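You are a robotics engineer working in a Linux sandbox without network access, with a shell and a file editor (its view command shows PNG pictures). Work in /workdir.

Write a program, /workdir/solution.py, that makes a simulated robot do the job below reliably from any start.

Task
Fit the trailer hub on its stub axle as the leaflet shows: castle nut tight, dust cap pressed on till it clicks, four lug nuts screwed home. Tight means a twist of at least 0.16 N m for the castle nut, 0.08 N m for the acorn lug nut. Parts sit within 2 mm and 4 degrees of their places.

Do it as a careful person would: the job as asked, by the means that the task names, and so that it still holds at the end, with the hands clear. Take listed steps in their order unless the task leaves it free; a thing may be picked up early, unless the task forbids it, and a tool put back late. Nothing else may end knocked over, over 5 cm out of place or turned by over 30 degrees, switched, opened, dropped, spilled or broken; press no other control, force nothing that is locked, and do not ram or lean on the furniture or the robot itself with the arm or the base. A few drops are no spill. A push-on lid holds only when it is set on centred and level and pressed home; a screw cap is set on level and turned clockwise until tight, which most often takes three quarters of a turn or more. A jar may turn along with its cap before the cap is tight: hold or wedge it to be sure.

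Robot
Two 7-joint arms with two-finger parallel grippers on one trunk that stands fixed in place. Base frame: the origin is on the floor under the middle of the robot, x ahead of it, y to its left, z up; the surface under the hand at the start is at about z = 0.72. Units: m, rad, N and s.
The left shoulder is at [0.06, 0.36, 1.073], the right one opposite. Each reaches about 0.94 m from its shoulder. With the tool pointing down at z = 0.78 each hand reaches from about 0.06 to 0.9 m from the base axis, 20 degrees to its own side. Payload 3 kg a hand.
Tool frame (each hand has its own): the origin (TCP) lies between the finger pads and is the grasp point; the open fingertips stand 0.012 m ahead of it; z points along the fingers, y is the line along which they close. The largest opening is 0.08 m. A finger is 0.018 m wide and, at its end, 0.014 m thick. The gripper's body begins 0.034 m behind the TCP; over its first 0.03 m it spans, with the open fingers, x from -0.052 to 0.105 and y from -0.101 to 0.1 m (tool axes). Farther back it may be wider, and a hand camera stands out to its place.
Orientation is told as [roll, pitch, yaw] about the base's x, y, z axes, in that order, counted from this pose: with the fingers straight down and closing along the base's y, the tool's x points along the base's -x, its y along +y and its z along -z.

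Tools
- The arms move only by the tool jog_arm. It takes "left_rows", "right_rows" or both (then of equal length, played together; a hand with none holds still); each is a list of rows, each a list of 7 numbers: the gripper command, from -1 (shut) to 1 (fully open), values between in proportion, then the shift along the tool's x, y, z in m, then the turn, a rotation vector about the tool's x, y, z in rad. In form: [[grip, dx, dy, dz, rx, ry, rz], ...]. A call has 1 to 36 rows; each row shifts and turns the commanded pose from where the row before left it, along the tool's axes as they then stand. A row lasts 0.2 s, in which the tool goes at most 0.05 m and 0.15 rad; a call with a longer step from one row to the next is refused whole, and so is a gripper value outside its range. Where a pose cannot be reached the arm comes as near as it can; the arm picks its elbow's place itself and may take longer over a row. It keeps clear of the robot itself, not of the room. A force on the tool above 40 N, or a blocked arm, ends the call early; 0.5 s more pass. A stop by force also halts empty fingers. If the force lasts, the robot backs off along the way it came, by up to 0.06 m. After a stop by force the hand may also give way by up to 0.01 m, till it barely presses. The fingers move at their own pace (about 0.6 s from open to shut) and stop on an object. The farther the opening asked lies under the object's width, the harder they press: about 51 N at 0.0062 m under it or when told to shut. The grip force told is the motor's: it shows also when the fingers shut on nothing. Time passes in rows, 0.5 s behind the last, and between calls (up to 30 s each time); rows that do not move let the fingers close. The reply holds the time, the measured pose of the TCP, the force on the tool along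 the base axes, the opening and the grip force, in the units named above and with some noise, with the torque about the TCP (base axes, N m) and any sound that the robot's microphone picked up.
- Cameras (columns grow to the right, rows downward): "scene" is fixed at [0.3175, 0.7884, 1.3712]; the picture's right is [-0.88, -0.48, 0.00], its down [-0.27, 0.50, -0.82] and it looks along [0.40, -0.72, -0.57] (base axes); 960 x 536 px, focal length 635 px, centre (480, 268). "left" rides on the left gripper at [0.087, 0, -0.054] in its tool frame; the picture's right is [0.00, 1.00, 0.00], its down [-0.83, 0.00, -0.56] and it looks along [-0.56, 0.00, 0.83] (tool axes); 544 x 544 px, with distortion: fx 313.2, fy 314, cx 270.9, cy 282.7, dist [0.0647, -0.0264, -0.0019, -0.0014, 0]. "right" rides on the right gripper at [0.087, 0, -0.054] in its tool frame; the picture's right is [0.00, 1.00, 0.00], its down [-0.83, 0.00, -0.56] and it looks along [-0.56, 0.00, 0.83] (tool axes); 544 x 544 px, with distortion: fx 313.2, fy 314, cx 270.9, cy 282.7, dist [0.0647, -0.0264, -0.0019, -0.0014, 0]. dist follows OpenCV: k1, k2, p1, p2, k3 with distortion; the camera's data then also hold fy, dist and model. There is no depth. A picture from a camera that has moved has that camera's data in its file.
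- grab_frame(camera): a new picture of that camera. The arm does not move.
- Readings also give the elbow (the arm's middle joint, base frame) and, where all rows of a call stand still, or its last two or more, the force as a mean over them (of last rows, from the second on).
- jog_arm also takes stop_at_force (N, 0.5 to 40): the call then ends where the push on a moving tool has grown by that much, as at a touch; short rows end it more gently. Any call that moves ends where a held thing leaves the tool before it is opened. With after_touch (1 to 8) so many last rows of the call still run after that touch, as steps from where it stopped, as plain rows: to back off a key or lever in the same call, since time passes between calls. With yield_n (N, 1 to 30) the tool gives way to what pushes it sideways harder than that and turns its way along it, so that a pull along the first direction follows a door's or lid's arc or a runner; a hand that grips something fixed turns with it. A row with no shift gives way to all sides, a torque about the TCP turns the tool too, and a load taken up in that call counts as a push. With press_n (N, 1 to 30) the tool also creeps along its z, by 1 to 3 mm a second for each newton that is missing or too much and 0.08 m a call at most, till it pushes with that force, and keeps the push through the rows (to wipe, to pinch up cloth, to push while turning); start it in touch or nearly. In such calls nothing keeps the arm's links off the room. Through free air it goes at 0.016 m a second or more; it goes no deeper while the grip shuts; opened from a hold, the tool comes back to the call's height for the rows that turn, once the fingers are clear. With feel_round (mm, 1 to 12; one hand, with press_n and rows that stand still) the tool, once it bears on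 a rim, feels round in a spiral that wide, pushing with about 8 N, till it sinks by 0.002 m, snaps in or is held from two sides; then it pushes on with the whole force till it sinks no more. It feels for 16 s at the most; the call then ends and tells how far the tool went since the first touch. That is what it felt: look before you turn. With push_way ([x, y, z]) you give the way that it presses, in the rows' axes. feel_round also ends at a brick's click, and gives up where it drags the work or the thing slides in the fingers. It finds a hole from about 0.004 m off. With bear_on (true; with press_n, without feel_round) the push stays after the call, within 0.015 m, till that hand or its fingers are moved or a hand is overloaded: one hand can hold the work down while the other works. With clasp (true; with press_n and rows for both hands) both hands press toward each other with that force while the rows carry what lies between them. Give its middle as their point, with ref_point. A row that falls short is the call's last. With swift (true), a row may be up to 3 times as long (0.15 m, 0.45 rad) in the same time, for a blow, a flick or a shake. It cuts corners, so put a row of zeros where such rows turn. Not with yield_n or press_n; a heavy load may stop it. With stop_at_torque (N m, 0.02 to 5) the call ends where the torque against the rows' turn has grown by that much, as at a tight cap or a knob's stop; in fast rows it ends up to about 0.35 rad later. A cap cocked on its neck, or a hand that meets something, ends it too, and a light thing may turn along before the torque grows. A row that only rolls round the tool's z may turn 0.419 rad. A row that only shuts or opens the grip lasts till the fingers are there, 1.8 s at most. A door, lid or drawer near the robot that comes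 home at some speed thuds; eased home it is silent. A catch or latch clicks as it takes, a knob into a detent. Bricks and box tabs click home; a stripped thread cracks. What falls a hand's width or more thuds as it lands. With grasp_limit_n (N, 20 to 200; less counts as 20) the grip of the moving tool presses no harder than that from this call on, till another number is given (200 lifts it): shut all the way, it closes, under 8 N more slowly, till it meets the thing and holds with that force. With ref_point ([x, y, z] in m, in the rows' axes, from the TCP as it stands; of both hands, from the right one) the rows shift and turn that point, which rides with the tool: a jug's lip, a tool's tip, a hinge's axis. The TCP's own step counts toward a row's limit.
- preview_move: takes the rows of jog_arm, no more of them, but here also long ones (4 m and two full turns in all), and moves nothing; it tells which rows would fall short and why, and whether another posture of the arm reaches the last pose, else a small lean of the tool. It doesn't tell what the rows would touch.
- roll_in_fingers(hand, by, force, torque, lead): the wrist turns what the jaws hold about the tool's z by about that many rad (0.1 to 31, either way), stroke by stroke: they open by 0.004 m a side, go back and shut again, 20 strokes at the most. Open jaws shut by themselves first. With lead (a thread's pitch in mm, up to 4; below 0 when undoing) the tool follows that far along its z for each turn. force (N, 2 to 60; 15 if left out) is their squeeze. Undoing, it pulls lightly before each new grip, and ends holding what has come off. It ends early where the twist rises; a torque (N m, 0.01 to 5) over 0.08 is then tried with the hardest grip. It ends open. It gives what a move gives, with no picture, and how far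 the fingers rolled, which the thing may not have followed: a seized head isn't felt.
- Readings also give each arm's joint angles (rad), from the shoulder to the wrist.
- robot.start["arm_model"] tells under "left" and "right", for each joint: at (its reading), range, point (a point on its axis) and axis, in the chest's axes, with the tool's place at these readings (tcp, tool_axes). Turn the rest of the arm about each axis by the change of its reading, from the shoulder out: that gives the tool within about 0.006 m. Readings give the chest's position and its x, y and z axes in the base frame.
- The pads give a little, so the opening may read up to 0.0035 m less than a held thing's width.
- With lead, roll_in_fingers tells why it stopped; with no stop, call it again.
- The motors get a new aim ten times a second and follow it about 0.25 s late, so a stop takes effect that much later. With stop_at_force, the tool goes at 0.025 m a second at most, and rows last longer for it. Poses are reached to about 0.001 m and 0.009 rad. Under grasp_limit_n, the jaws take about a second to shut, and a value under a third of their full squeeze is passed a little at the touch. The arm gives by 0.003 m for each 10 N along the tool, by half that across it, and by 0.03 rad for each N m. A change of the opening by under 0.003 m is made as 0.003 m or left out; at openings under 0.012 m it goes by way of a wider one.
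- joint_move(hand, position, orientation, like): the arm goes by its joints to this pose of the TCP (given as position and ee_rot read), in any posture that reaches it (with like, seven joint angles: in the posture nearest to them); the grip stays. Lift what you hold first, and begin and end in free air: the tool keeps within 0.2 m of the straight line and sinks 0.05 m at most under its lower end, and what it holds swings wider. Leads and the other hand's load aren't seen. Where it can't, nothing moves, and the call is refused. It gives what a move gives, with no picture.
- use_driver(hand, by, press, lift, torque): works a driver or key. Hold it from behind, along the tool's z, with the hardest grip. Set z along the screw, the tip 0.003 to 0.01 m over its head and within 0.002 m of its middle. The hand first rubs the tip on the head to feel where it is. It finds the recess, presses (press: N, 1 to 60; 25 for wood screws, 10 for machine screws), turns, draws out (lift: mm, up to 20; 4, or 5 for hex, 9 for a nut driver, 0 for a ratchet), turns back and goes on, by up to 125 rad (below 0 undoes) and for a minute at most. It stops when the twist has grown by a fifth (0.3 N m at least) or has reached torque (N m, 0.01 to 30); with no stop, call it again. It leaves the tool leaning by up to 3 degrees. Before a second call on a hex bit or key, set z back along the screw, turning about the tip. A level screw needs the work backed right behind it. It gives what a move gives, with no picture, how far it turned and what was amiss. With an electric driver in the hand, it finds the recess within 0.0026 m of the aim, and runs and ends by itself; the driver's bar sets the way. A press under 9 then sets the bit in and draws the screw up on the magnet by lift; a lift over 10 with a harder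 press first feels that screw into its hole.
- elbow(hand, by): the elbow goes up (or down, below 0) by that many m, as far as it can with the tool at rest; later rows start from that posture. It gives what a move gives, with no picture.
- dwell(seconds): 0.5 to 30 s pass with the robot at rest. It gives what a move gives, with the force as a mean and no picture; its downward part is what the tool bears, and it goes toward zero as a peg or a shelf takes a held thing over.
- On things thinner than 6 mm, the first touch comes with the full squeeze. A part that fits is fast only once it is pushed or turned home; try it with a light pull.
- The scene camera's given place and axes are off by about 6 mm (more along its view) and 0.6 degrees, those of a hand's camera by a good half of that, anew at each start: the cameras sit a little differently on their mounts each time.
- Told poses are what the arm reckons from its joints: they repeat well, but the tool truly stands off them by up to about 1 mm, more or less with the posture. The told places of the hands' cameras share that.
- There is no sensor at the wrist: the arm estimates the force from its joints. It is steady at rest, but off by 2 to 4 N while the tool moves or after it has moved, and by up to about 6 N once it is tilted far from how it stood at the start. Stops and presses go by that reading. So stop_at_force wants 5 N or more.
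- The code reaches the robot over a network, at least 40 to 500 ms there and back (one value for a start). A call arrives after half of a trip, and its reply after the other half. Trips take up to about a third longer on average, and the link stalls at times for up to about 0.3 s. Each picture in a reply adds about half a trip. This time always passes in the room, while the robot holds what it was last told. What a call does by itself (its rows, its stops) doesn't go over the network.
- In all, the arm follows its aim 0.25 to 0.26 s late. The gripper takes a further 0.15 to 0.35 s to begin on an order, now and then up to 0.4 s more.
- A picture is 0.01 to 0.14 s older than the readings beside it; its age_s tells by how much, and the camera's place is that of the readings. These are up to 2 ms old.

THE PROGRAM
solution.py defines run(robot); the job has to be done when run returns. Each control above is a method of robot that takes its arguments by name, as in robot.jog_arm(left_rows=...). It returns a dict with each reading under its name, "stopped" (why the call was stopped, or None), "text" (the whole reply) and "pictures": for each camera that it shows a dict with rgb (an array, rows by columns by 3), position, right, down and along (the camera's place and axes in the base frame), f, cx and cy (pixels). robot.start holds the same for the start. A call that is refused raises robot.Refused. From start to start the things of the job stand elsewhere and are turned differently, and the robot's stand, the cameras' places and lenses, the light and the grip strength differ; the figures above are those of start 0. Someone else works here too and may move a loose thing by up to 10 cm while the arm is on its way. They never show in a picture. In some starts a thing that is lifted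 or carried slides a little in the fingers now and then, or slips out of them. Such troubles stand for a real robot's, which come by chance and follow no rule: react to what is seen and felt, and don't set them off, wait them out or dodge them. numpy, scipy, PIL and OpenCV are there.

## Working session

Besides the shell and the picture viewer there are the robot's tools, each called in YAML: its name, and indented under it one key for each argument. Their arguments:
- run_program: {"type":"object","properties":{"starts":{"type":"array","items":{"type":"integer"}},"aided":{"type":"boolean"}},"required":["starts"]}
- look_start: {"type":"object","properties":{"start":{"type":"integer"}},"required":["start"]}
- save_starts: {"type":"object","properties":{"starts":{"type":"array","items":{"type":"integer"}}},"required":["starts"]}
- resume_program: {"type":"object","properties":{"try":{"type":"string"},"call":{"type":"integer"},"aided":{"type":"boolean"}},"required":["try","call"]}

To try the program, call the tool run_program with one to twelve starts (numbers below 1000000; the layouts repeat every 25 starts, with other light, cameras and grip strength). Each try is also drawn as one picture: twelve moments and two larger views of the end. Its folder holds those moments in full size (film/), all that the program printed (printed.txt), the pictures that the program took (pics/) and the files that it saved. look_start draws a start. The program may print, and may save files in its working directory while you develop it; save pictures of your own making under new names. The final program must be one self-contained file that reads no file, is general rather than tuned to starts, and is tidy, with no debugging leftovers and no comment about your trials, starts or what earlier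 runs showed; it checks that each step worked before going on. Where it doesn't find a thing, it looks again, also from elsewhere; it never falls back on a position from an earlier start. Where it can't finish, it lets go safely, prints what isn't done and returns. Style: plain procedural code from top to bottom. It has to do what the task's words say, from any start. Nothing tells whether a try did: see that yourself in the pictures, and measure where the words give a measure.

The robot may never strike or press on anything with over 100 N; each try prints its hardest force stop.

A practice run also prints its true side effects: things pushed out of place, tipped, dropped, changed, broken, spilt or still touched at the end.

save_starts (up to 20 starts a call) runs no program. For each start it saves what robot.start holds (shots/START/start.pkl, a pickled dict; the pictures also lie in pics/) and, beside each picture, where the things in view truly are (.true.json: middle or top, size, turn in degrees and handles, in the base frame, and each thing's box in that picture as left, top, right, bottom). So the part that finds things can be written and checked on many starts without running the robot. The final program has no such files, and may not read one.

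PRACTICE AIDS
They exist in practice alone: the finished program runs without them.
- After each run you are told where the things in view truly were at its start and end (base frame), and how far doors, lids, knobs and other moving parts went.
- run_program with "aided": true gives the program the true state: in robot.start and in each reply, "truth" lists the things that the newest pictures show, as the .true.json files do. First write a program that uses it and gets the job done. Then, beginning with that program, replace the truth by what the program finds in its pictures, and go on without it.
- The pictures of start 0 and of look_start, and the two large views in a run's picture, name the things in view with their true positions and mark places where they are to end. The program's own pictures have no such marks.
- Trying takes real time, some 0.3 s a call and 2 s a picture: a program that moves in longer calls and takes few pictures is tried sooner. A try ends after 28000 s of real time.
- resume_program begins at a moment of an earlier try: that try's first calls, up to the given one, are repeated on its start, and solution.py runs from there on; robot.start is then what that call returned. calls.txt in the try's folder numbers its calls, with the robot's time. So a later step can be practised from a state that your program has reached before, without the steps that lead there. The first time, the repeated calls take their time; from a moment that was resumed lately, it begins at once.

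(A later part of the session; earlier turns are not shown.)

```bash
cd /workdir; cat dev.py exp/main.py; cat odd.py; cat lg.sh
```

```text
# appended to experiments only
import time as _time, pickle as _pickle, os as _os
np.set_printoptions(precision=4,suppress=True,linewidth=220)
DEV=SimpleNamespace(calls=0,truth=[],clock=0,t0=_time.time(),log=None,pics=0)
class Spy:
    def __init__(s,robot):
        s.r=robot; s.start=robot.start; s.Refused=robot.Refused; DEV.log=open('log.txt','w',buffering=1); s.note(robot.start)
    def note(s,q):
        t=q.get('truth')
        if t: DEV.truth=t['things'] if isinstance(t,dict) else t
    def __getattr__(s,n):
        def f(**k):
            q=getattr(s.r,n)(**k); DEV.calls+=1; s.note(q)
            h='right' if 'right_rows' in k or k.get('hand')=='right' else 'left'
            if 'clock' in q and h+'_position' in q:
                DEV.clock=q['clock']; DEV.last=q
                ex=[l for l in q['text'].split('\n') if not l.startswith(('stops so far','left_','right_','clock','chest','left joints allow','right joints allow','stopped'))]
                DEV.log.write(f"{DEV.calls} {q['clock']} {n} {h[0]} n={len(k.get(h+'_rows',[]))} { {a:b for a,b in k.items() if 'rows' not in a and a!='hand'} or ''} p{q[h+'_position']} r{q[h+'_ee_rot']} F{q[h+'_force']} T{q[h+'_ft_torque']} w{q[h+'_width']} g{q[h+'_grip_force']} q{q[h+'_joint angles']} {q['stopped'] or ''} {ex or ''}\n")
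            else: DEV.log.write(f"{DEV.calls} {n} {k.get('camera','')} {q['text'][:300] if n=='preview_move' else ''}\n")
            return q
        return f
def dlog(*a): DEV.log.write('# '+' '.join(str(x) for x in a)+'\n')
def dprint(*a): print(DEV.calls,int(DEV.clock),*a); dlog(*a)
def true(name,near):
    L=[t for t in DEV.truth if name in t['name']]
    return min(L,key=lambda t:np.linalg.norm(np.array(t['centre'])-near)) if L else None
def tstr(name,near):
    t=true(name,near); return f"{name} {t['centre']} y{t['yaw']} t{t['tilt']}" if t else name+' -'
# ---- dev harness round the real program
import functools as _ft, traceback as _tb, copy as _copy
EV=SimpleNamespace(f=None,depth=0,job=None,n=0,At=None)
LIMIT=2000
def ev(*a):
    global LIMIT
    if _time.time()-DEV.t0>LIMIT: LIMIT=1e9; raise RuntimeError('time limit')
    line=f"{DEV.calls} {int(DEV.clock)}s "+'  '*EV.depth+' '.join(str(x) for x in a); EV.f.write(line+'\n'); dlog(line)
def mm(p): return '('+','.join('%.1f'%(x*1000) for x in p)+')'
def pstr(pose):
    z=pose[1][:,2]; return mm(pose[0])+' tilt%.0f dir%.0f'%(np.degrees(np.arccos(np.clip(z[2],-1,1))),np.degrees(np.arctan2(z[1],z[0])))
def tr(kind,place,arm=None):
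    if not DEV.truth or EV.At is None: return ''
    t=true({'inner bearing':'bearing','outer bearing':'bearing','hub':'alloy'}.get(kind,kind.split()[0]),place+EV.At)
    if t and arm: return f" TRUE in hand {mm((np.array(t['centre'])-EV.At-arm.place)@arm.axes)} t{t['tilt']:.0f}"
    return f" TRUE d{mm(np.array(t['centre'])-EV.At-place)} y{t['yaw']:.0f} t{t['tilt']:.0f}" if t else ' TRUE -'
def desc(x):
    if isinstance(x,SimpleNamespace):
        if hasattr(x,'todo'): return ''
        if hasattr(x,'robot'): return x.name[0].upper()
        if hasattr(x,'options'): return f"plan[{x.thing.kind} {mm(x.thing.pose[0])} {x.arm.name[0].upper()} m={getattr(x,'mounting',None)} c={x.cost:.2f}]"
        if hasattr(x,'share'): return f"fit[{pstr(x.pose)} sh{x.share:.2f} sc{x.score:.0f}]"
        if hasattr(x,'solids'): return f"{x.kind}{pstr(x.pose)}"+tr(x.kind,x.pose[0])
        if hasattr(x,'opening'): return f"grasp[{mm(x.pose[0])} pitch{np.degrees(x.pitch):.0f} o{x.opening*1000:.0f} c{x.cost:.2f}]"
        return '.'
    if isinstance(x,np.ndarray): return mm(x) if x.shape==(3,) else '#'
    if isinstance(x,(list,tuple)): return '['+(desc(x[0]) if len(x)!=2 and len(x) else ' '.join(desc(y) for y in x))+(f' x{len(x)}' if len(x)>2 else '')+']'
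    if isinstance(x,(float,np.floating)): return '%.4f'%x
    return str(x)[:20]
def wrap(name,enter=True):
    f=globals()[name]
    @_ft.wraps(f)
    def g(*a,**k):
        args=' '.join(desc(x) for x in a)
        if enter: ev('>',name,args)
        EV.depth+=1; t=_time.process_time()
        try: r=f(*a,**k)
        finally: EV.depth-=1
        t=_time.process_time()-t
        ev('<',name,'' if enter else args,'=',desc(r),f'cpu{t:.0f}' if t>3 else ''); return r
    globals()[name]=g
for _n in 'search inspect pick_up set_down recover fetch carry_out clear_behind_axle thread_on_spindle screw_on_castle_nut press_on_cap fit_on_axle set_nut_on_stud screw_home turn_hub push_down'.split(): wrap(_n)
for _n in 'calibrate bring_over lower_onto lowest_height look_at_stud reach_stud run_down_nut tighten_nut'.split(): wrap(_n,False)
_refine=refine; LAST=[]
def refine(*a,**k):
    r=_refine(*a,**k); LAST.append(r); return r
_see_held=see_held
def see_held(arm):
    LAST.clear(); before=arm.held.pose; r=_see_held(arm); b=max(LAST,key=lambda f:f.score); p=in_hand(arm,b.pose)
    ev('see_held',arm.held.kind,r,'was',mm(before[0]),'up%.0f'%np.degrees(upright_pitch(before[1][:,2])),'fit',mm(p[0]),'up%.0f'%np.degrees(upright_pitch(p[1][:,2])),'sh',' '.join('%.2f'%f.share for f in LAST),'sc%.0f'%b.score,'w%.1f'%(arm.width*1000),tr(arm.held.kind,arm.place+arm.axes@arm.held.pose[0],arm) if arm.held else ''); return r
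INSP=[None]; _inspect=inspect
def inspect(job,arm,thing):
    INSP[0]=thing.pose; return _inspect(job,arm,thing)
_best_fit=best_fit
def best_fit(kind,views,poses,rounds=0):
    r=_best_fit(kind,views,poses,rounds)
    if rounds>1: ev('close',kind,desc(r),len(views),'views',tr(kind,r.pose[0]))
    return r
_fit_upright=fit_upright
def fit_upright(kind,views,place,heights):
    r=_fit_upright(kind,views,place,heights); ev('upright',kind,desc(r),'yaw%.0f'%np.degrees(np.arctan2(r.pose[1][1,0],r.pose[1][0,0])),len(views),'views',tr(kind,r.pose[0])); return r
_recognise=recognise
def recognise(job,views,tiles):
    n=len(job.loose); _recognise(job,views,tiles)
    for t in job.loose[n:]: ev('found',desc(t))
    ev('lacking',[k for k in PARTS if lacking(job,k)],len(views),'views')
_follow=follow
def follow(arm,poses,openings=None,**o):
    r=_follow(arm,poses,openings,**o)
    h=[l for l in arm.text.split('\n') if 'heard' in l]
    if not r or h: ev('stop',arm.name[0],mm(arm.place),'goal',mm(poses[-1][0]),'F',arm.force,'w%.1f'%(arm.width*1000),str(arm.stopped)[:60],h or '')
    return r
_true_up=true_up
def true_up(arm,share):
    EV.errs.append(mm(arm.place-arm.aim[0])); _true_up(arm,share)
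EV.errs=[]; _lower_onto=lower_onto
def lower_onto(arm,*a):
    EV.errs=[]; r=_lower_onto(arm,*a); ev('steer',*EV.errs[-4:],'end',mm(arm.place+arm.axes@arm.held.pose[0])); return r
_can_follow=can_follow
def can_follow(arm,poses):
    r=_can_follow(arm,poses)
    if not r: ev('cannot',arm.name[0],mm(poses[-1][0]))
    return r
_snap=snap
def snap(arm):
    v=_snap(arm); EV.n+=1; ev('snap',EV.n,arm.name[0],mm(arm.place)) if VERBOSE else None
    if EV.At is None and DEV.truth:
        t=true('stub',np.zeros(3))
        if t: EV.At=np.array([*t['centre'][:2],BOARD_HEIGHT])
    _pickle.dump(dict(jpg=cv2.imencode('.jpg',v.rgb,[1,95])[1],pic={k:x for k,x in v.picture.items() if k not in('rgb','filled')},mount=arm.mount,origin=arm.origin,tool=(arm.place,arm.axes,arm.width),truth=DEV.truth,call=DEV.calls,held=arm.held,At=EV.At),open('views/%04d.pkl'%DEV.calls,'wb'))
    return v
VERBOSE=False
_search=search; EV.searches=0; MAX_SEARCHES=3
def search(job,near=None,views=()):
    EV.searches+=near is None
    if EV.searches>MAX_SEARCHES: raise RuntimeError('too many searches')
    return _search(job,near,views)
def checkpoint(job,tag):
    job.left.robot.dwell(seconds=0.5); r=job.left.robot; job.left.robot=job.right.robot=None
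    _pickle.dump((job,EV.At),open('ck_%d.pkl'%DEV.calls,'wb')); job.left.robot=job.right.robot=r; ev('CHECKPOINT',tag)
_fit_on_axle=fit_on_axle
def fit_on_axle(job,kind):
    checkpoint(job,kind); r=_fit_on_axle(job,kind); print(kind.split()[0],int(DEV.clock),'ok' if r else 'FAILED',end='; '); return r
_fit_lug_nuts=fit_lug_nuts
def fit_lug_nuts(job):
    checkpoint(job,'lugs'); return _fit_lug_nuts(job)
_run=run; RESUME=None
def run(robot):
    robot=Spy(robot); EV.f=open('ev.txt','w',buffering=1); _os.makedirs('views',exist_ok=True)
    try:
        if RESUME:
            job,EV.At=_pickle.load(open(RESUME,'rb')); job.left.robot=job.right.robot=robot
            print('done' if do_steps(job) else 'NOT DONE',job.todo)
        else: _run(robot)
    except Exception: print(_tb.format_exc()[-300:]); ev(_tb.format_exc())
    print('calls',DEV.calls,'clock',DEV.clock,'real',int(_time.time()-DEV.t0))
import sys,glob,re
# notable events only
pat=re.compile(r'= False|= None|stop |cannot|> search|> recover|push_down|see_held .* False|Error|lacking \[.')
skip=re.compile(r'< carry_out|< search|< clear_behind|< recover|< turn_hub|< push_down|< look_at_stud|stop l.*w4[456]\.\d.*left the tool|heard: snap')
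for run in sys.argv[1:]:
  for f in sorted(glob.glob(f'runs/{run}/ev.txt'),key=lambda f:int(re.search(r'start(\d+)',f)[1])):
    print('==',f[5:-7]); last=''
    for l in open(f):
        l=re.sub(r'\s+',' ',l.strip())
        if 'CHECKPOINT' in l: stage=l.split('CHECKPOINT')[1]; last=stage; continue
        if pat.search(l) and not skip.search(l) and not l.startswith('40 '):
            l=re.sub(r'stopped in row \d+ \(\w+ hand\): ','',l); l=re.sub(r'the force on the tool changed.*','touch',l); l=re.sub(r'the torque grew.*','torque',l)
            if last: print('  --'+last); last=''
            print('  ',l[:170])
#!/bin/bash
# lg.sh RUN FROM TO
grep -v '^#' runs/$1/log.txt | awk -v a=$2 -v b=$3 '$1>=a && $1<=b' | grep -v 'preview_move\|grab_frame' | sed 's/ q\[[^]]*\]//; s/jog_arm //; s/stopped in row \([0-9]*\) ([a-z]* hand): /ROW\1 /; s/; the commanded pose.*//; s/the force on the tool changed by as much as was asked/touch/; s/grasp_limit_n/lim/; s/stop_at_//; s/, /,/g' | cut -c1-${4:-220}
```

```bash
cd /workdir; python odd.py '018_start1[13]' 018_start22 | grep -v cannot | cut -c1-190 | head -120; cat ed.py
```

```text
== 018_start11
   86 132s lacking [] 26 views
  -- inner bearing
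   136 243s stop l (-105.0,244.9,55.0) goal (-104.9,245.0,55.0) F [ 0.7 -2.7 -1.3] w34.2 the held thing left the tool;
   137 244s < pick_up = False
   137 244s > recover L
   139 247s > search (-104.9,244.8,54.7) []
   151 261s lacking [] 4 views
  -- castle nut
   349 605s stop l (-0.2,-0.4,134.0) goal (0.1,0.2,131.6) F [ 0.1 -1.6 1.6] w29.4 touch
   373 700s stop l (-0.5,-0.3,133.8) goal (0.0,0.0,128.5) F [ 0.2 -2. -0.5] w29.0 torque
   377 707s stop l (0.4,0.9,129.6) goal (0.0,0.0,129.2) F [ 2. -1. 0.7] w29.4 torque
  -- lugs
   448 828s stop r (-39.5,-123.9,53.0) goal (-39.7,-123.7,53.7) F [0. 0.5 0.1] w19.0 the held thing left the tool;
   449 829s < pick_up = False
   449 829s > recover R
   451 832s > search (-39.7,-123.9,53.8) []
   463 849s lacking [] 4 views
   490 898s stop r (-135.1,-50.0,16.1) goal (-135.0,-50.0,14.3) F [0.4 0.7 0.5] w27.2 the force on the tool change
   516 949s stop l (-42.2,41.0,97.2) goal (-42.1,40.5,88.2) F [ 0. -0.8 1.7] w23.2 touch
   523 958s stop l (-41.0,40.0,87.0) goal (-41.3,39.8,82.2) F [-0.1 -2. 1.9] w23.2 touch
   578 1142s stop l (-38.5,37.5,96.2) goal (-37.0,37.9,83.8) F [ 0.3 -2.5 2.1] w20.0 torque
   582 1148s stop l (-35.7,40.6,83.7) goal (-37.0,37.9,83.8) F [ 2.1 -0.7 1.5] w20.6 torque
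   if _time.time()-DEV.t0>LIMIT: LIMIT=1e9; raise RuntimeError('time limit')
   RuntimeError: time limit
== 018_start13
   86 100s lacking [] 26 views
   103 162s stop l (-155.1,90.6,42.7) goal (-155.3,90.0,42.7) F [-0.1 0.6 -0.9] w4.7 the held thing left the tool;
   103 162s < set_down = False
   103 162s > recover L
   105 164s > search (-155.1,90.6,42.7) []
   117 175s lacking [] 4 views
  -- hub
   202 286s stop l (5.6,127.4,200.8) goal (-0.3,0.0,201.2) F [ 0.2 1.8 -1.7] w5.6 the held thing left the tool; ['heard: thud']
   202 286s < bring_over L (0.0,0.0,174.0) 0.0000 = False
   202 286s < thread_on_spindle = False
   202 286s > recover L
   204 289s > search (5.6,127.4,200.8) []
   216 301s lacking [] 4 views
  -- castle nut
   325 437s < inspect = None
   325 437s > search (-69.8,-377.2,2.5) []
   337 449s lacking [] 4 views
   383 513s stop l (-1.1,-1.4,137.6) goal (-0.6,-1.0,135.9) F [-0.1 0.7 -1.1] w29.1 touch
   412 602s < screw_on_castle_nut = False
   412 602s > recover L
  -- dust cap
   439 641s stop r (-135.7,-70.4,21.3) goal (-135.4,-70.6,20.4) F [0.4 0.5 1.8] w56.1 the force on the tool change
   467 682s stop l (-0.0,0.0,124.2) goal (-0.5,0.0,120.7) F [0.3 2.4 0.2] w57.7 touch
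  -- lugs
   536 783s stop l (-40.0,40.7,86.1) goal (-40.6,41.2,80.0) F [ 0.9 0.7 -1.2] w23.2 touch
   569 915s stop l (-34.5,39.3,97.2) goal (-35.9,38.9,83.8) F [ 1.2 0.8 -2.2] w19.8 torque
   573 920s stop l (-35.2,43.6,84.3) goal (-35.9,38.9,83.8) F [ 2.2 1.7 -3.4] w20.8 torque
   665 1059s stop l (-40.3,38.8,85.0) goal (-40.2,39.3,82.0) F [ 2.7 -1.9 -0.8] w23.6 touch
   if _time.time()-DEV.t0>LIMIT: LIMIT=1e9; raise RuntimeError('time limit')
   RuntimeError: time limit
== 018_start22
   86 137s lacking [] 26 views
  -- seal
   102 193s stop l (-104.7,164.4,47.9) goal (-105.0,165.1,54.0) F [0.4 0.9 0.1] w43.0 the held thing left the tool;
   103 193s see_held seal False was (-0.6,0.0,2.2) up0 fit (-1.2,-0.0,1.1) up28 sh 0.01 0.01 0.01 0.01 0.02 -0.00 sc-76 w43.0 TRUE in hand (0.6,-0.2,36.9) t0
   103 193s < pick_up = False
   103 193s > recover L
   104 193s see_held seal False was (-0.6,0.0,2.2) up0 fit (-1.4,-0.0,0.1) up29 sh 0.00 0.01 0.01 0.01 0.02 0.00 sc-71 w43.0 TRUE in hand (0.6,-0.2,36.9) t0
   105 193s see_held seal False was (-0.6,0.0,2.2) up0 fit (-1.4,-0.0,0.7) up27 sh 0.00 0.01 0.00 0.01 0.02 0.00 sc-75 w43.0 TRUE in hand (0.6,-0.2,36.9) t0
   107 198s > search (-104.7,164.4,47.9) []
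   119 216s lacking [] 4 views
   135 240s see_held seal False was (-0.5,0.0,3.1) up0 fit (-1.8,0.1,1.9) up29 sh 0.01 0.02 0.01 0.01 0.02 -0.00 sc-76 w45.1 TRUE in hand (-0.5,-0.2,37.0) t0
   135 240s < pick_up = False
   135 240s > recover L
   136 240s see_held seal False was (-0.5,0.0,3.1) up0 fit (-1.3,-0.0,1.3) up30 sh 0.02 0.01 0.02 0.00 0.02 -0.00 sc-34 w45.1 TRUE in hand (-0.5,-0.2,37.0) t0
   137 240s see_held seal False was (-0.5,0.0,3.1) up0 fit (-1.7,0.0,1.1) up27 sh 0.00 0.02 0.02 -0.00 0.02 0.00 sc-78 w45.1 TRUE in hand (-0.5,-0.2,37.0) t0
   139 245s > search (-105.2,165.3,48.0) []
   151 263s lacking [] 4 views
   166 288s stop l (-106.1,164.9,46.1) goal (-105.4,165.0,54.0) F [-0.6 1.1 -0.4] w36.2 the held thing left the tool;
   167 288s see_held seal False was (0.2,-0.0,3.0) up0 fit (-5.8,0.2,2.2) up4 sh 0.04 0.03 0.03 0.04 0.02 0.02 sc-59 w36.2 TRUE in hand (-0.7,-0.8,32.1) t7
   167 288s < pick_up = False
   167 288s > recover L
   168 288s see_held seal False was (0.2,-0.0,3.0) up0 fit (-6.4,0.0,2.2) up5 sh 0.03 0.02 0.03 0.04 0.02 0.05 sc-61 w36.2 TRUE in hand (-0.2,0.0,35.1) t0
   169 288s see_held seal False was (0.2,-0.0,3.0) up0 fit (-6.2,-0.0,2.1) up5 sh 0.03 0.03 0.03 0.04 0.01 0.05 sc-63 w36.2 TRUE in hand (-0.2,0.0,35.1) t0
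   171 292s > search (-106.1,164.9,46.1) []
   183 311s lacking [] 4 views
   199 335s see_held seal False was (-0.1,0.0,4.2) up0 fit (-2.8,-0.3,10.6) up12 sh 0.01 0.03 0.02 0.01 0.01 -0.00 sc-81 w45.6 TRUE in hand (-0.5,0.2,36.9) t0
   199 335s < pick_up = False
   199 335s > recover L
   200 335s see_held seal False was (-0.1,0.0,4.2) up0 fit (-1.5,0.0,0.3) up29 sh 0.01 0.02 0.02 0.01 0.03 0.01 sc-65 w45.6 TRUE in hand (-0.5,0.2,36.9) t0
   201 335s see_held seal False was (-0.1,0.0,4.2) up0 fit (-1.8,-0.1,1.4) up29 sh 0.01 0.03 0.02 0.00 0.02 0.01 sc-74 w45.6 TRUE in hand (-0.5,0.2,36.9) t0
   203 340s > search (-105.6,165.3,47.9) []
   215 355s lacking [] 4 views
  -- outer bearing
   328 537s stop l (-105.1,-164.3,65.3) goal (-104.8,-164.9,65.0) F [-0.2 -0.4 2.7] w38.9 the held thing left the tool;
   329 538s < pick_up = False
   329 538s > recover L
   331 541s > search (-105.4,-165.2,65.6) []
   343 558s lacking [] 4 views
  -- castle nut
   455 750s stop l (0.9,1.2,138.2) goal (1.1,1.9,131.1) F [-0.7 -0.1 0.3] w29.5 touch
   461 757s stop l (1.9,1.6,139.0) goal (2.2,1.9,131.1) F [-0.3 0.4 3.2] w29.5 touch
   467 764s stop l (1.7,2.8,139.4) goal (1.6,2.8,131.1) F [0.8 1.2 1.7] w29.5 touch
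   473 772s stop l (0.6,3.1,139.2) goal (0.5,2.8,131.1) F [0.8 0.7 2.1] w29.5 touch
   479 780s stop l (0.3,1.0,137.6) goal (-0.0,1.9,131.1) F [-0.3 -1. 0.2] w29.5 touch
   485 787s stop l (0.6,1.1,137.7) goal (0.5,0.9,131.1) F [1.5 0.1 0. ] w29.5 touch
   491 794s stop l (1.2,0.5,137.7) goal (1.6,0.9,131.1) F [0.1 1. 3.1] w29.5 touch
   497 802s stop l (2.9,2.7,139.1) goal (3.0,3.0,131.1) F [2.7 0.1 0.1] w29.5 touch
   503 809s stop l (1.4,3.7,139.3) goal (1.1,4.1,131.1) F [-0.2 1.1 0.6] w29.5 touch
   509 817s stop l (-0.4,1.6,137.9) goal (-0.8,3.0,131.1) F [3.5 2.5 1.6] w29.5 touch
   515 825s stop l (0.4,0.1,133.2) goal (-0.8,0.8,131.1) F [ 4.1 -1.5 2.9] w29.5 touch
   543 922s stop l (-0.4,-1.0,135.9) goal (0.0,0.0,128.5) F [ 0.4 0.2 -0.8] w29.3 torque
   547 927s stop l (-0.3,-0.2,130.0) goal (0.0,0.0,129.2) F [ 0.9 0.4 -0.2] w30.5 torque
  -- lugs
   687 1176s stop l (-40.7,39.6,85.6) goal (-40.8,40.0,82.0) F [-0.7 -0.8 -0.5] w23.5 touch
   if _time.time()-DEV.t0>LIMIT: LIMIT=1e9; raise RuntimeError('time limit')
   RuntimeError: time limit
def sub(p,*pairs):
    p='/workdir/'+p; s=open(p).read()
    for a,b in zip(pairs[::2],pairs[1::2]):
        assert s.count(a)==1,(p,a,s.count(a)); s=s.replace(a,b)
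    open(p,'w').write(s)
def subdef(p,name,new):
    import re
    p='/workdir/'+p; s=open(p).read(); m=re.search(r'^def '+name+r'\(.*?(?=^\n\n\S|\Z)',s,re.S|re.M); assert m,name
    open(p,'w').write(s[:m.start()]+new.strip('\n')+'\n'+s[m.end():]) if new else open(p,'w').write(s[:m.start()]+s[m.end():].lstrip('\n'))
```

```bash
cd /workdir; ls runs/018_start11 | head -20; sed -n '555,560p' runs/018_start11/calls.txt | cut -c1-900; ./lg.sh 018_start11 540 585 200
```

```text
calls.txt
ck_121.pkl
ck_183.pkl
ck_215.pkl
ck_247.pkl
ck_303.pkl
ck_386.pkl
ck_422.pkl
ck_87.pkl
ev.txt
film
film.png
log.txt
pics
printed.txt
solution.py
views
555 1090.5 s jog_arm
556 1093.2 s jog_arm
557 1094.8 s jog_arm
558 1098.0 s jog_arm
559 1099.5 s jog_arm
560 1102.3 s jog_arm
540 1004.2 l n=30 {'swift': True,'lim': 200} p[0.7262,0.0553,0.823] r[0.002,-0.527,-0.25] F[0.0,-1.8,0.3] T[0.36,0.1,0.12] w0.0293 g0.1  
541 1013.5 l n=30 {'swift': True,'lim': 200} p[0.7268,0.0555,0.8242] r[-0.001,-0.53,-0.248] F[0.6,-1.0,1.6] T[0.18,0.28,-0.11] w0.0293 g0.1  
542 1022.5 l n=30 {'swift': True,'lim': 200} p[0.7265,0.056,0.8253] r[-0.005,-0.529,-0.241] F[0.0,-2.5,-0.2] T[0.22,-0.14,0.08] w0.029 g0.0  
543 1031.5 l n=30 {'swift': True,'lim': 200} p[0.7273,0.056,0.8249] r[-0.002,-0.529,-0.244] F[0.7,-1.7,0.9] T[0.24,0.14,-0.11] w0.0293 g0.0  
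544 1040.9 l n=30 {'swift': True,'lim': 200} p[0.7266,0.0549,0.8261] r[0.002,-0.529,-0.253] F[0.8,-2.0,1.3] T[0.35,0.23,-0.01] w0.029 g0.0  
545 1049.8 l n=30 {'swift': True,'lim': 200} p[0.7276,0.0554,0.8267] r[0.003,-0.529,-0.25] F[0.4,-2.1,0.3] T[0.3,-0.03,0.18] w0.0288 g0.0  
546 1058.8 l n=30 {'swift': True,'lim': 200} p[0.7274,0.0555,0.8269] r[-0.002,-0.529,-0.248] F[0.6,-2.5,0.5] T[0.31,0.08,0.06] w0.029 g0.0  
547 1068.3 l n=30 {'swift': True,'lim': 200} p[0.7268,0.0544,0.8273] r[0.003,-0.525,-0.255] F[0.9,-1.1,0.6] T[0.17,0.16,-0.04] w0.029 g0.1  
548 1074.8 l n=20 {'swift': True,'lim': 200} p[0.7267,0.0546,0.8276] r[-0.002,-0.525,-0.246] F[0.9,-1.1,-0.5] T[0.27,-0.02,0.13] w0.029 g0.0  
549 1076.2 l n=1 {'lim': 40} p[0.7268,0.0547,0.8278] r[-0.002,-0.525,-0.25] F[1.0,-0.7,-0.5] T[0.31,-0.01,0.14] w0.0228 g38.6  
550 1079.8 l n=13 {'torque': 0.35} p[0.7289,0.0568,0.8275] r[0.0,-0.526,-1.302] F[0.2,-2.0,0.9] T[0.18,0.06,-0.23] w0.0228 g38.7  
551 1081.3 l n=1  p[0.7289,0.0567,0.8276] r[0.0,-0.526,-1.302] F[0.0,-2.4,0.4] T[0.17,0.08,-0.22] w0.0288 g0.0  
552 1084.0 l n=9  p[0.7267,0.0549,0.8283] r[0.002,-0.529,-0.257] F[-0.3,-1.2,1.3] T[0.1,0.24,0.17] w0.0288 g0.0  
553 1085.4 l n=1 {'lim': 40} p[0.7267,0.055,0.828] r[-0.004,-0.525,-0.257] F[0.0,-1.4,0.5] T[0.1,0.08,0.21] w0.0228 g38.7  
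554 1088.7 l n=12 {'torque': 0.35} p[0.7287,0.0569,0.8279] r[-0.002,-0.524,-1.298] F[-0.2,-0.5,1.1] T[0.13,0.24,0.06] w0.0228 g38.9  
555 1090.5 l n=1  p[0.7286,0.0569,0.8278] r[-0.002,-0.524,-1.298] F[0.2,-1.2,1.0] T[0.16,0.24,0.08] w0.0288 g0.0  
556 1093.2 l n=9  p[0.7265,0.0548,0.8281] r[0.002,-0.524,-0.255] F[-0.7,-2.3,2.1] T[0.36,0.1,0.0] w0.0288 g0.0  
557 1094.8 l n=1 {'lim': 40} p[0.7266,0.0548,0.8281] r[0.002,-0.524,-0.258] F[-0.2,-2.0,2.1] T[0.32,0.17,0.01] w0.023 g36.4  
558 1098.0 l n=12 {'torque': 0.35} p[0.7281,0.0566,0.8278] r[0.002,-0.522,-1.301] F[0.5,-2.0,1.7] T[0.25,0.21,-0.06] w0.023 g36.2  
559 1099.5 l n=1  p[0.7281,0.0566,0.8278] r[0.002,-0.522,-1.301] F[0.8,-2.1,1.3] T[0.26,0.2,-0.05] w0.0288 g0.2  
560 1102.3 l n=9  p[0.7263,0.0552,0.8282] r[-0.005,-0.525,-0.253] F[1.0,-2.4,-0.2] T[0.35,0.0,-0.08] w0.0288 g0.0  
561 1103.8 l n=1 {'lim': 40} p[0.7263,0.055,0.8282] r[-0.006,-0.526,-0.257] F[1.1,-2.6,0.5] T[0.38,0.02,-0.03] w0.0228 g36.3  
562 1107.4 l n=12 {'torque': 0.35} p[0.7281,0.057,0.8279] r[-0.002,-0.522,-1.295] F[1.2,-1.0,-0.6] T[-0.01,0.31,-0.15] w0.0228 g36.2  
563 1108.9 l n=1  p[0.7281,0.057,0.8279] r[-0.002,-0.524,-1.304] F[1.4,-0.6,-1.0] T[-0.04,0.38,-0.14] w0.0288 g0.0  
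564 1111.6 l n=9  p[0.7259,0.0548,0.8276] r[-0.005,-0.529,-0.252] F[0.3,-1.2,1.2] T[0.17,0.19,0.02] w0.0288 g0.1  
565 1113.1 l n=1 {'lim': 40} p[0.7259,0.0546,0.8277] r[-0.005,-0.531,-0.253] F[-0.1,-1.5,1.3] T[0.2,0.14,0.03] w0.023 g36.7  
566 1116.6 l n=13 {'torque': 0.35} p[0.7275,0.0566,0.8275] r[-0.002,-0.522,-1.303] F[0.7,-1.5,1.3] T[0.03,0.2,0.04] w0.023 g36.5  
567 1118.4 l n=1  p[0.7275,0.0566,0.8275] r[-0.002,-0.522,-1.302] F[0.6,-1.4,0.7] T[0.04,0.14,0.06] w0.0288 g0.1  
568 1121.2 l n=9  p[0.726,0.055,0.828] r[-0.003,-0.527,-0.26] F[1.7,-1.3,1.4] T[0.27,0.4,0.13] w0.0288 g0.1  
569 1122.7 l n=1 {'lim': 40} p[0.7256,0.0545,0.8279] r[-0.002,-0.527,-0.264] F[2.0,-1.9,0.5] T[0.28,0.38,0.14] w0.0228 g38.8  
570 1126.0 l n=12 {'torque': 0.35} p[0.7274,0.0569,0.8279] r[0.0,-0.527,-1.306] F[-0.1,-0.8,1.9] T[0.11,-0.05,-0.02] w0.0228 g38.9  
571 1127.5 l n=1  p[0.7274,0.0569,0.8279] r[0.0,-0.527,-1.304] F[0.2,-0.7,1.1] T[0.11,-0.1,-0.01] w0.0288 g0.0  
572 1130.3 l n=9  p[0.7259,0.055,0.8279] r[0.002,-0.524,-0.267] F[1.0,-1.5,1.6] T[0.21,0.1,0.01] w0.0288 g0.2  
573 1131.8 l n=1 {'lim': 40} p[0.7259,0.0549,0.8279] r[0.004,-0.524,-0.269] F[1.6,-1.3,1.2] T[0.2,0.13,0.0] w0.023 g36.5  
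574 1135.5 l n=12 {'torque': 0.35} p[0.7275,0.0577,0.8287] r[0.002,-0.522,-1.302] F[1.9,-0.4,3.1] T[0.25,0.12,0.11] w0.0199 g36.2  
575 1137.0 l n=1  p[0.7264,0.057,0.8278] r[0.002,-0.521,-1.304] F[1.5,-0.8,1.1] T[0.14,0.15,0.04] w0.0288 g0.0  
576 1139.7 l n=9  p[0.7253,0.055,0.8283] r[-0.002,-0.526,-0.259] F[0.1,-0.9,0.5] T[0.02,0.13,-0.17] w0.0288 g0.1  
577 1141.2 l n=1 {'lim': 40} p[0.7252,0.0546,0.8284] r[-0.002,-0.527,-0.262] F[-0.2,-0.5,0.8] T[-0.03,0.1,-0.18] w0.0199 g37.9  
578 1142.7 l n=12 {'torque': 0.35} p[0.7263,0.0572,0.8282] r[0.0,-0.529,-0.407] F[0.3,-2.5,2.1] T[0.23,0.33,0.01] w0.02 g38.3 ROW3 the torque grew by the amount asked
579 1144.1 l n=1  p[0.7263,0.0572,0.8283] r[0.002,-0.529,-0.408] F[1.1,-2.2,1.8] T[0.3,0.27,0.02] w0.029 g0.1  
580 1145.2 l n=1  p[0.7261,0.056,0.8154] r[0.0,-0.529,-0.407] F[-0.3,0.2,0.7] T[0.05,0.04,-0.14] w0.029 g0.1  
581 1146.7 l n=1 {'lim': 40} p[0.7268,0.0573,0.8157] r[0.0,-0.529,-0.398] F[0.3,2.4,0.5] T[0.1,0.03,0.05] w0.0206 g36.7  
582 1148.2 l n=11 {'torque': 0.35} p[0.7291,0.0603,0.8157] r[0.0,-0.527,-0.462] F[2.1,-0.7,1.5] T[0.14,0.38,0.23] w0.0206 g36.3 ROW3 the torque grew by the amount asked
583 1149.5 l n=1  p[0.7284,0.0599,0.816] r[0.002,-0.529,-0.473] F[0.6,-1.2,0.6] T[0.21,0.24,0.18] w0.0335 g0.0  
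584 1151.4 l n=5  p[0.7104,0.0699,0.8503] r[0.002,-0.529,-0.473] F[0.5,-2.2,-0.7] T[0.18,0.19,-0.01] w0.0335 g0.1  
```

```bash
cd /workdir; ./lg.sh 018_start22 96 104 230; ./lg.sh 018_start22 128 136 230;  ./lg.sh 018_start22 226 240 230
```

```text
98 185.9 l n=18  p[0.7096,0.3355,0.787] r[0.002,0.002,-1.01] F[0.0,0.5,1.5] T[-0.06,-0.1,-0.12] w0.066 g0.1  
100 189.0 l n=5 {'force': 7} p[0.7091,0.335,0.7452] r[0.002,0.002,-1.009] F[0.1,0.6,0.4] T[-0.02,0.07,-0.07] w0.066 g0.1  
101 191.5 l n=1 {'lim': 20} p[0.7091,0.3353,0.7452] r[0.002,0.002,-1.009] F[0.0,0.6,0.3] T[-0.01,0.07,-0.08] w0.0494 g15.5  
102 193.1 l n=5  p[0.7101,0.3343,0.7799] r[0.005,0.0,-1.01] F[0.4,0.9,0.1] T[-0.15,0.09,-0.16] w0.043 g1.4 ROW5 the held thing left the tool
130 233.6 l n=16  p[0.7098,0.3345,0.7859] r[0.002,-0.002,-0.958] F[1.1,-0.4,0.2] T[-0.04,0.01,0.02] w0.0677 g0.1  
132 236.6 l n=4 {'force': 7} p[0.7092,0.3352,0.746] r[0.002,-0.002,-0.96] F[0.6,-0.1,0.1] T[-0.1,0.02,0.04] w0.0677 g0.0  
133 239.1 l n=1 {'lim': 20} p[0.7092,0.3352,0.7461] r[0.002,-0.002,-0.96] F[0.6,0.0,0.1] T[-0.08,0.01,0.04] w0.049 g17.5  
134 240.7 l n=5  p[0.7096,0.3352,0.78] r[0.004,0.002,-0.962] F[1.3,0.6,0.1] T[-0.1,0.06,-0.14] w0.0451 g0.2 ROW5 the held thing left the tool
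226 373.8 l n=17  p[0.7092,0.3347,0.7863] r[0.003,-0.002,-0.286] F[-0.3,-0.5,1.2] T[0.01,-0.04,-0.08] w0.065 g0.1  
228 376.8 l n=5 {'force': 7} p[0.7088,0.3349,0.7456] r[0.004,-0.002,-0.288] F[1.2,0.2,1.1] T[-0.09,0.09,-0.05] w0.065 g0.1  
229 379.5 l n=1 {'lim': 20} p[0.7088,0.3348,0.7457] r[0.003,-0.002,-0.286] F[1.3,0.4,1.0] T[-0.09,0.08,-0.04] w0.048 g17.2  
230 380.7 l n=5  p[0.7089,0.3343,0.7636] r[0.003,-0.002,-0.288] F[0.5,1.4,-0.4] T[-0.19,0.03,-0.29] w0.0451 g0.5 ROW3 the held thing left the tool
232 383.0 l n=4  p[0.7099,0.3352,0.7861] r[0.003,-0.002,-0.286] F[-0.3,-0.6,-0.4] T[0.08,-0.06,-0.19] w0.0451 g0.7  
233 386.4 l n=12  p[0.8143,0.1701,0.8764] r[0.0,-0.042,0.0] F[0.0,0.7,-0.4] T[-0.05,-0.01,-0.09] w0.0451 g1.0  
235 388.2 l n=1  p[0.8147,0.1707,0.8767] r[0.0,-0.042,0.0] F[-0.1,1.5,-0.2] T[-0.15,-0.06,-0.1] w0.0451 g0.4  
236 389.4 l n=1 {'force': 6} p[0.8147,0.1691,0.8697] r[0.0,-0.042,0.0] F[-0.2,2.4,1.5] T[-0.29,-0.06,-0.09] w0.0451 g0.5  
237 390.5 l n=1 {'force': 6} p[0.8149,0.1696,0.8619] r[0.0,-0.042,0.0] F[0.4,1.1,0.4] T[-0.2,0.08,-0.11] w0.0468 g9.7  
238 391.7 l n=1 {'force': 6} p[0.8151,0.1696,0.8552] r[0.0,-0.042,0.0] F[-0.1,0.1,0.6] T[-0.09,0.0,-0.17] w0.048 g20.1  
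239 393.5 l n=5 {'force': 6} p[0.8152,0.1698,0.8449] r[0.0,-0.042,0.0] F[0.4,1.9,0.9] T[-0.25,0.07,-0.06] w0.048 g20.0  
240 395.2 l n=2 {'force': 6} p[0.8154,0.1699,0.826] r[0.0,-0.042,0.0] F[-0.4,-0.9,-0.4] T[-0.01,0.02,-0.03] w0.048 g20.3  
```

```bash
cd /workdir; for r in runs/01[4-8]_start*; do n=$(basename $r); [ -f $r/ev.txt ] || continue; grep -A0 '> pick_up L seal' $r/ev.txt | awk '{print $1}' | while read c; do echo -n "$n: "; ./lg.sh $n $c $((c+8)) 250 | grep -A1 "lim': 20" | sed 's/F\[.*T\[[^]]*\]//' | awk '{printf "%s | ", $0}' | cut -c1-230; echo; done; done | grep -v '^$'
```

```text
(no output)
```

```bash
cd /workdir; sed -n 1,60p vw.py; grep -n "snap\|see_held\|close seal\|pick_up" runs/018_start22/ev.txt | head -30 | cut -c1-200
```

```text
import sys,glob,pickle,cv2,numpy as np
import full
from full import *
np.set_printoptions(precision=2,suppress=True,linewidth=200)
def load(run,call):
    d=pickle.load(open(glob.glob(f'runs/{run}/views/{call:04d}.pkl')[0],'rb'))
    if not d['mount'].any():
        e=next(e for c in calls(run) if c>call for e in [pickle.load(open(f'runs/{run}/views/{c:04d}.pkl','rb'))] if e['mount'].any() and e['pic']['f']==d['pic']['f']); d['mount'],old,d['origin']=e['mount'],d['origin'],e['origin']; d['tool']=(d['tool'][0]+old-d['origin'],*d['tool'][1:])
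    rgb=cv2.imdecode(d['jpg'],1); pic=dict(d['pic'],rgb=rgb); pic['filled']=straightened(pic)['filled']
    v=make_view(pic,d['mount'],d['origin']); add_edges(v,*d['tool']); v.tool=d['tool']; v.held=d['held']; v.truth=d['truth']; v.At=d['At']; v.call=call
    return v
def calls(run): return [int(f[-8:-4]) for f in sorted(glob.glob(f'runs/{run}/views/*.pkl'))]
def crop(v,c,rr,size=400,gamma=0.8):
    uv=project(v,c); px=rr*313/np.linalg.norm(v.place-c); k=size/(2*px)
    M=np.array([[k,0,size/2-k*uv[0]],[0,k,size/2-k*uv[1]]]); im=cv2.warpAffine(v.rgb,M,(size,size),flags=cv2.INTER_CUBIC)
    return (255*(im/255.)**gamma).astype(np.uint8)[...,::-1].copy(),M
def over(im,M,v,kind,pose,col=(0,255,0)):
    for u in project(v,placed(outline(SHAPES[kind],pose,v,1000)[0],*pose)):
        q=M@[u[0],u[1],1]; cv2.circle(im,(int(round(q[0])),int(round(q[1]))),1,col,-1)
    return im
def held_pose(v): return v.tool[0]+v.tool[1]@v.held.pose[0],v.tool[1]@v.held.pose[1]
def truths(v,name): return [(np.array(t['centre'])-v.At,t['yaw'],t['tilt']) for t in v.truth if name in t['name']]
def sheet(ims,cols,path='v/a.png'):
    ims=list(ims)
    while len(ims)%cols: ims.append(np.zeros_like(ims[0]))
    cv2.imwrite(path,np.vstack([np.hstack(ims[i:i+cols]) for i in range(0,len(ims),cols)]))
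if __name__=='__main__':
    ims=[]; mode=sys.argv[1]
    for a in sys.argv[2:]:
        run,cs=a.split(':')
        for c in cs.split(','):
            v=load(run,int(c))
            if mode=='held':
                p=held_pose(v); im,M=crop(v,p[0],max(SHAPES[v.held.kind].radius*1.5,0.03)); over(im,M,v,v.held.kind,p)
            elif mode=='full': im=cv2.resize((255*(v.rgb/255.)**0.8).astype(np.uint8)[...,::-1],(400,400),interpolation=cv2.INTER_AREA)
            else:
                x=[float(t) for t in mode.split(',')]; im,M=crop(v,np.array(x[:3])*MM,x[3]*MM)
            cv2.putText(im,f'{run}:{c}',(4,14),0,0.45,(0,255,255),1); ims.append(im)
    sheet(ims,min(len(ims),3 if len(ims)<7 else 4))
24:96 180s         close seal fit[(-105.0,165.1,10.7) tilt1 dir92 sh0.52 sc1248] 3 views  TRUE d(-0.0,-0.1,0.3) y-90 t0
28:96 180s       > pick_up  L seal(-105.0,165.1,11.0) tilt0 dir91 TRUE d(0.0,-0.1,0.0) y-90 t0 [grasp[(-105.0,165.1,14.0) pitch0 o66 c0.04] x6]
30:103 193s         see_held seal False was (-0.6,0.0,2.2) up0 fit (-1.2,-0.0,1.1) up28 sh 0.01 0.01 0.01 0.01 0.02 -0.00 sc-76 w43.0  TRUE in hand (0.6,-0.2,36.9) t0
31:103 193s       < pick_up  = False 
33:104 193s         see_held seal False was (-0.6,0.0,2.2) up0 fit (-1.4,-0.0,0.1) up29 sh 0.00 0.01 0.01 0.01 0.02 0.00 sc-71 w43.0  TRUE in hand (0.6,-0.2,36.9) t0
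34:105 193s         see_held seal False was (-0.6,0.0,2.2) up0 fit (-1.4,-0.0,0.7) up27 sh 0.00 0.01 0.00 0.01 0.02 0.00 sc-75 w43.0  TRUE in hand (0.6,-0.2,36.9) t0
43:128 228s         close seal fit[(-105.2,165.0,10.7) tilt1 dir108 sh0.55 sc1345] 3 views  TRUE d(0.2,0.0,0.3) y-90 t0
47:128 228s       > pick_up  L seal(-105.1,165.1,11.0) tilt0 dir108 TRUE d(0.1,-0.1,0.0) y-90 t0 [grasp[(-105.1,165.1,14.0) pitch0 o66 c0.04] x6]
49:135 240s         see_held seal False was (-0.5,0.0,3.1) up0 fit (-1.8,0.1,1.9) up29 sh 0.01 0.02 0.01 0.01 0.02 -0.00 sc-76 w45.1  TRUE in hand (-0.5,-0.2,37.0) t0
50:135 240s       < pick_up  = False 
52:136 240s         see_held seal False was (-0.5,0.0,3.1) up0 fit (-1.3,-0.0,1.3) up30 sh 0.02 0.01 0.02 0.00 0.02 -0.00 sc-34 w45.1  TRUE in hand (-0.5,-0.2,37.0) t0
53:137 240s         see_held seal False was (-0.5,0.0,3.1) up0 fit (-1.7,0.0,1.1) up27 sh 0.00 0.02 0.02 -0.00 0.02 0.00 sc-78 w45.1  TRUE in hand (-0.5,-0.2,37.0) t0
62:160 275s         close seal fit[(-105.4,165.0,10.9) tilt1 dir135 sh0.54 sc1307] 3 views  TRUE d(0.4,-0.0,0.1) y-90 t0
66:160 275s       > pick_up  L seal(-105.4,165.0,11.0) tilt0 dir136 TRUE d(0.4,-0.0,0.0) y-90 t0 [grasp[(-105.4,165.0,14.0) pitch0 o66 c0.08] x6]
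68:167 288s         see_held seal False was (0.2,-0.0,3.0) up0 fit (-5.8,0.2,2.2) up4 sh 0.04 0.03 0.03 0.04 0.02 0.02 sc-59 w36.2  TRUE in hand (-0.7,-0.8,32.1) t7
69:167 288s       < pick_up  = False 
71:168 288s         see_held seal False was (0.2,-0.0,3.0) up0 fit (-6.4,0.0,2.2) up5 sh 0.03 0.02 0.03 0.04 0.02 0.05 sc-61 w36.2  TRUE in hand (-0.2,0.0,35.1) t0
72:169 288s         see_held seal False was (0.2,-0.0,3.0) up0 fit (-6.2,-0.0,2.1) up5 sh 0.03 0.03 0.03 0.04 0.01 0.05 sc-63 w36.2  TRUE in hand (-0.2,0.0,35.1) t0
81:192 323s         close seal fit[(-105.7,165.1,10.7) tilt0 dir107 sh0.55 sc1393] 3 views  TRUE d(-0.3,-0.1,0.3) y-90 t0
85:192 323s       > pick_up  L seal(-105.6,165.1,11.0) tilt0 dir87 TRUE d(-0.4,-0.1,0.0) y-90 t0 [grasp[(-105.6,165.1,15.5) pitch0 o66 c0.12] x6]
87:199 335s         see_held seal False was (-0.1,0.0,4.2) up0 fit (-2.8,-0.3,10.6) up12 sh 0.01 0.03 0.02 0.01 0.01 -0.00 sc-81 w45.6  TRUE in hand (-0.5,0.2,36.9) t0
88:199 335s       < pick_up  = False 
90:200 335s         see_held seal False was (-0.1,0.0,4.2) up0 fit (-1.5,0.0,0.3) up29 sh 0.01 0.02 0.02 0.01 0.03 0.01 sc-65 w45.6  TRUE in hand (-0.5,0.2,36.9) t0
91:201 335s         see_held seal False was (-0.1,0.0,4.2) up0 fit (-1.8,-0.1,1.4) up29 sh 0.01 0.03 0.02 0.00 0.02 0.01 sc-74 w45.6  TRUE in hand (-0.5,0.2,36.9) t0
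100:224 368s         close seal fit[(-105.2,165.5,10.8) tilt1 dir110 sh0.56 sc1421] 3 views  TRUE d(0.2,-0.5,0.2) y-89 t0
104:224 368s       > pick_up  L seal(-105.2,165.5,11.0) tilt0 dir110 TRUE d(0.2,-0.5,0.0) y-89 t0 [grasp[(-105.2,165.5,14.0) pitch0 o66 c0.09] x6]
106:231 380s         see_held seal True was (-0.6,0.0,2.7) up-0 fit (0.3,0.0,6.0) up2 sh 0.33 0.33 0.34 0.31 0.23 0.19 sc308 w45.1  TRUE in hand (-1.0,-0.2,5.6) t3
107:232 383s       < pick_up  = True 
111:234 386s       see_held seal True was (0.3,0.0,5.9) up2 fit (-0.5,0.5,5.6) up2 sh 0.33 0.32 0.30 0.31 0.27 0.33 sc290 w45.1  TRUE in hand (-1.2,-0.2,5.5) t4
128:258 419s       > pick_up  L inner bearing(-105.0,245.3,15.0) tilt0 dir-83 TRUE d(-0.0,-0.3,0.0) y-90 t0 [grasp[(-105.0,245.3,15.0) pitch0 o61 c0.13] x6]
```

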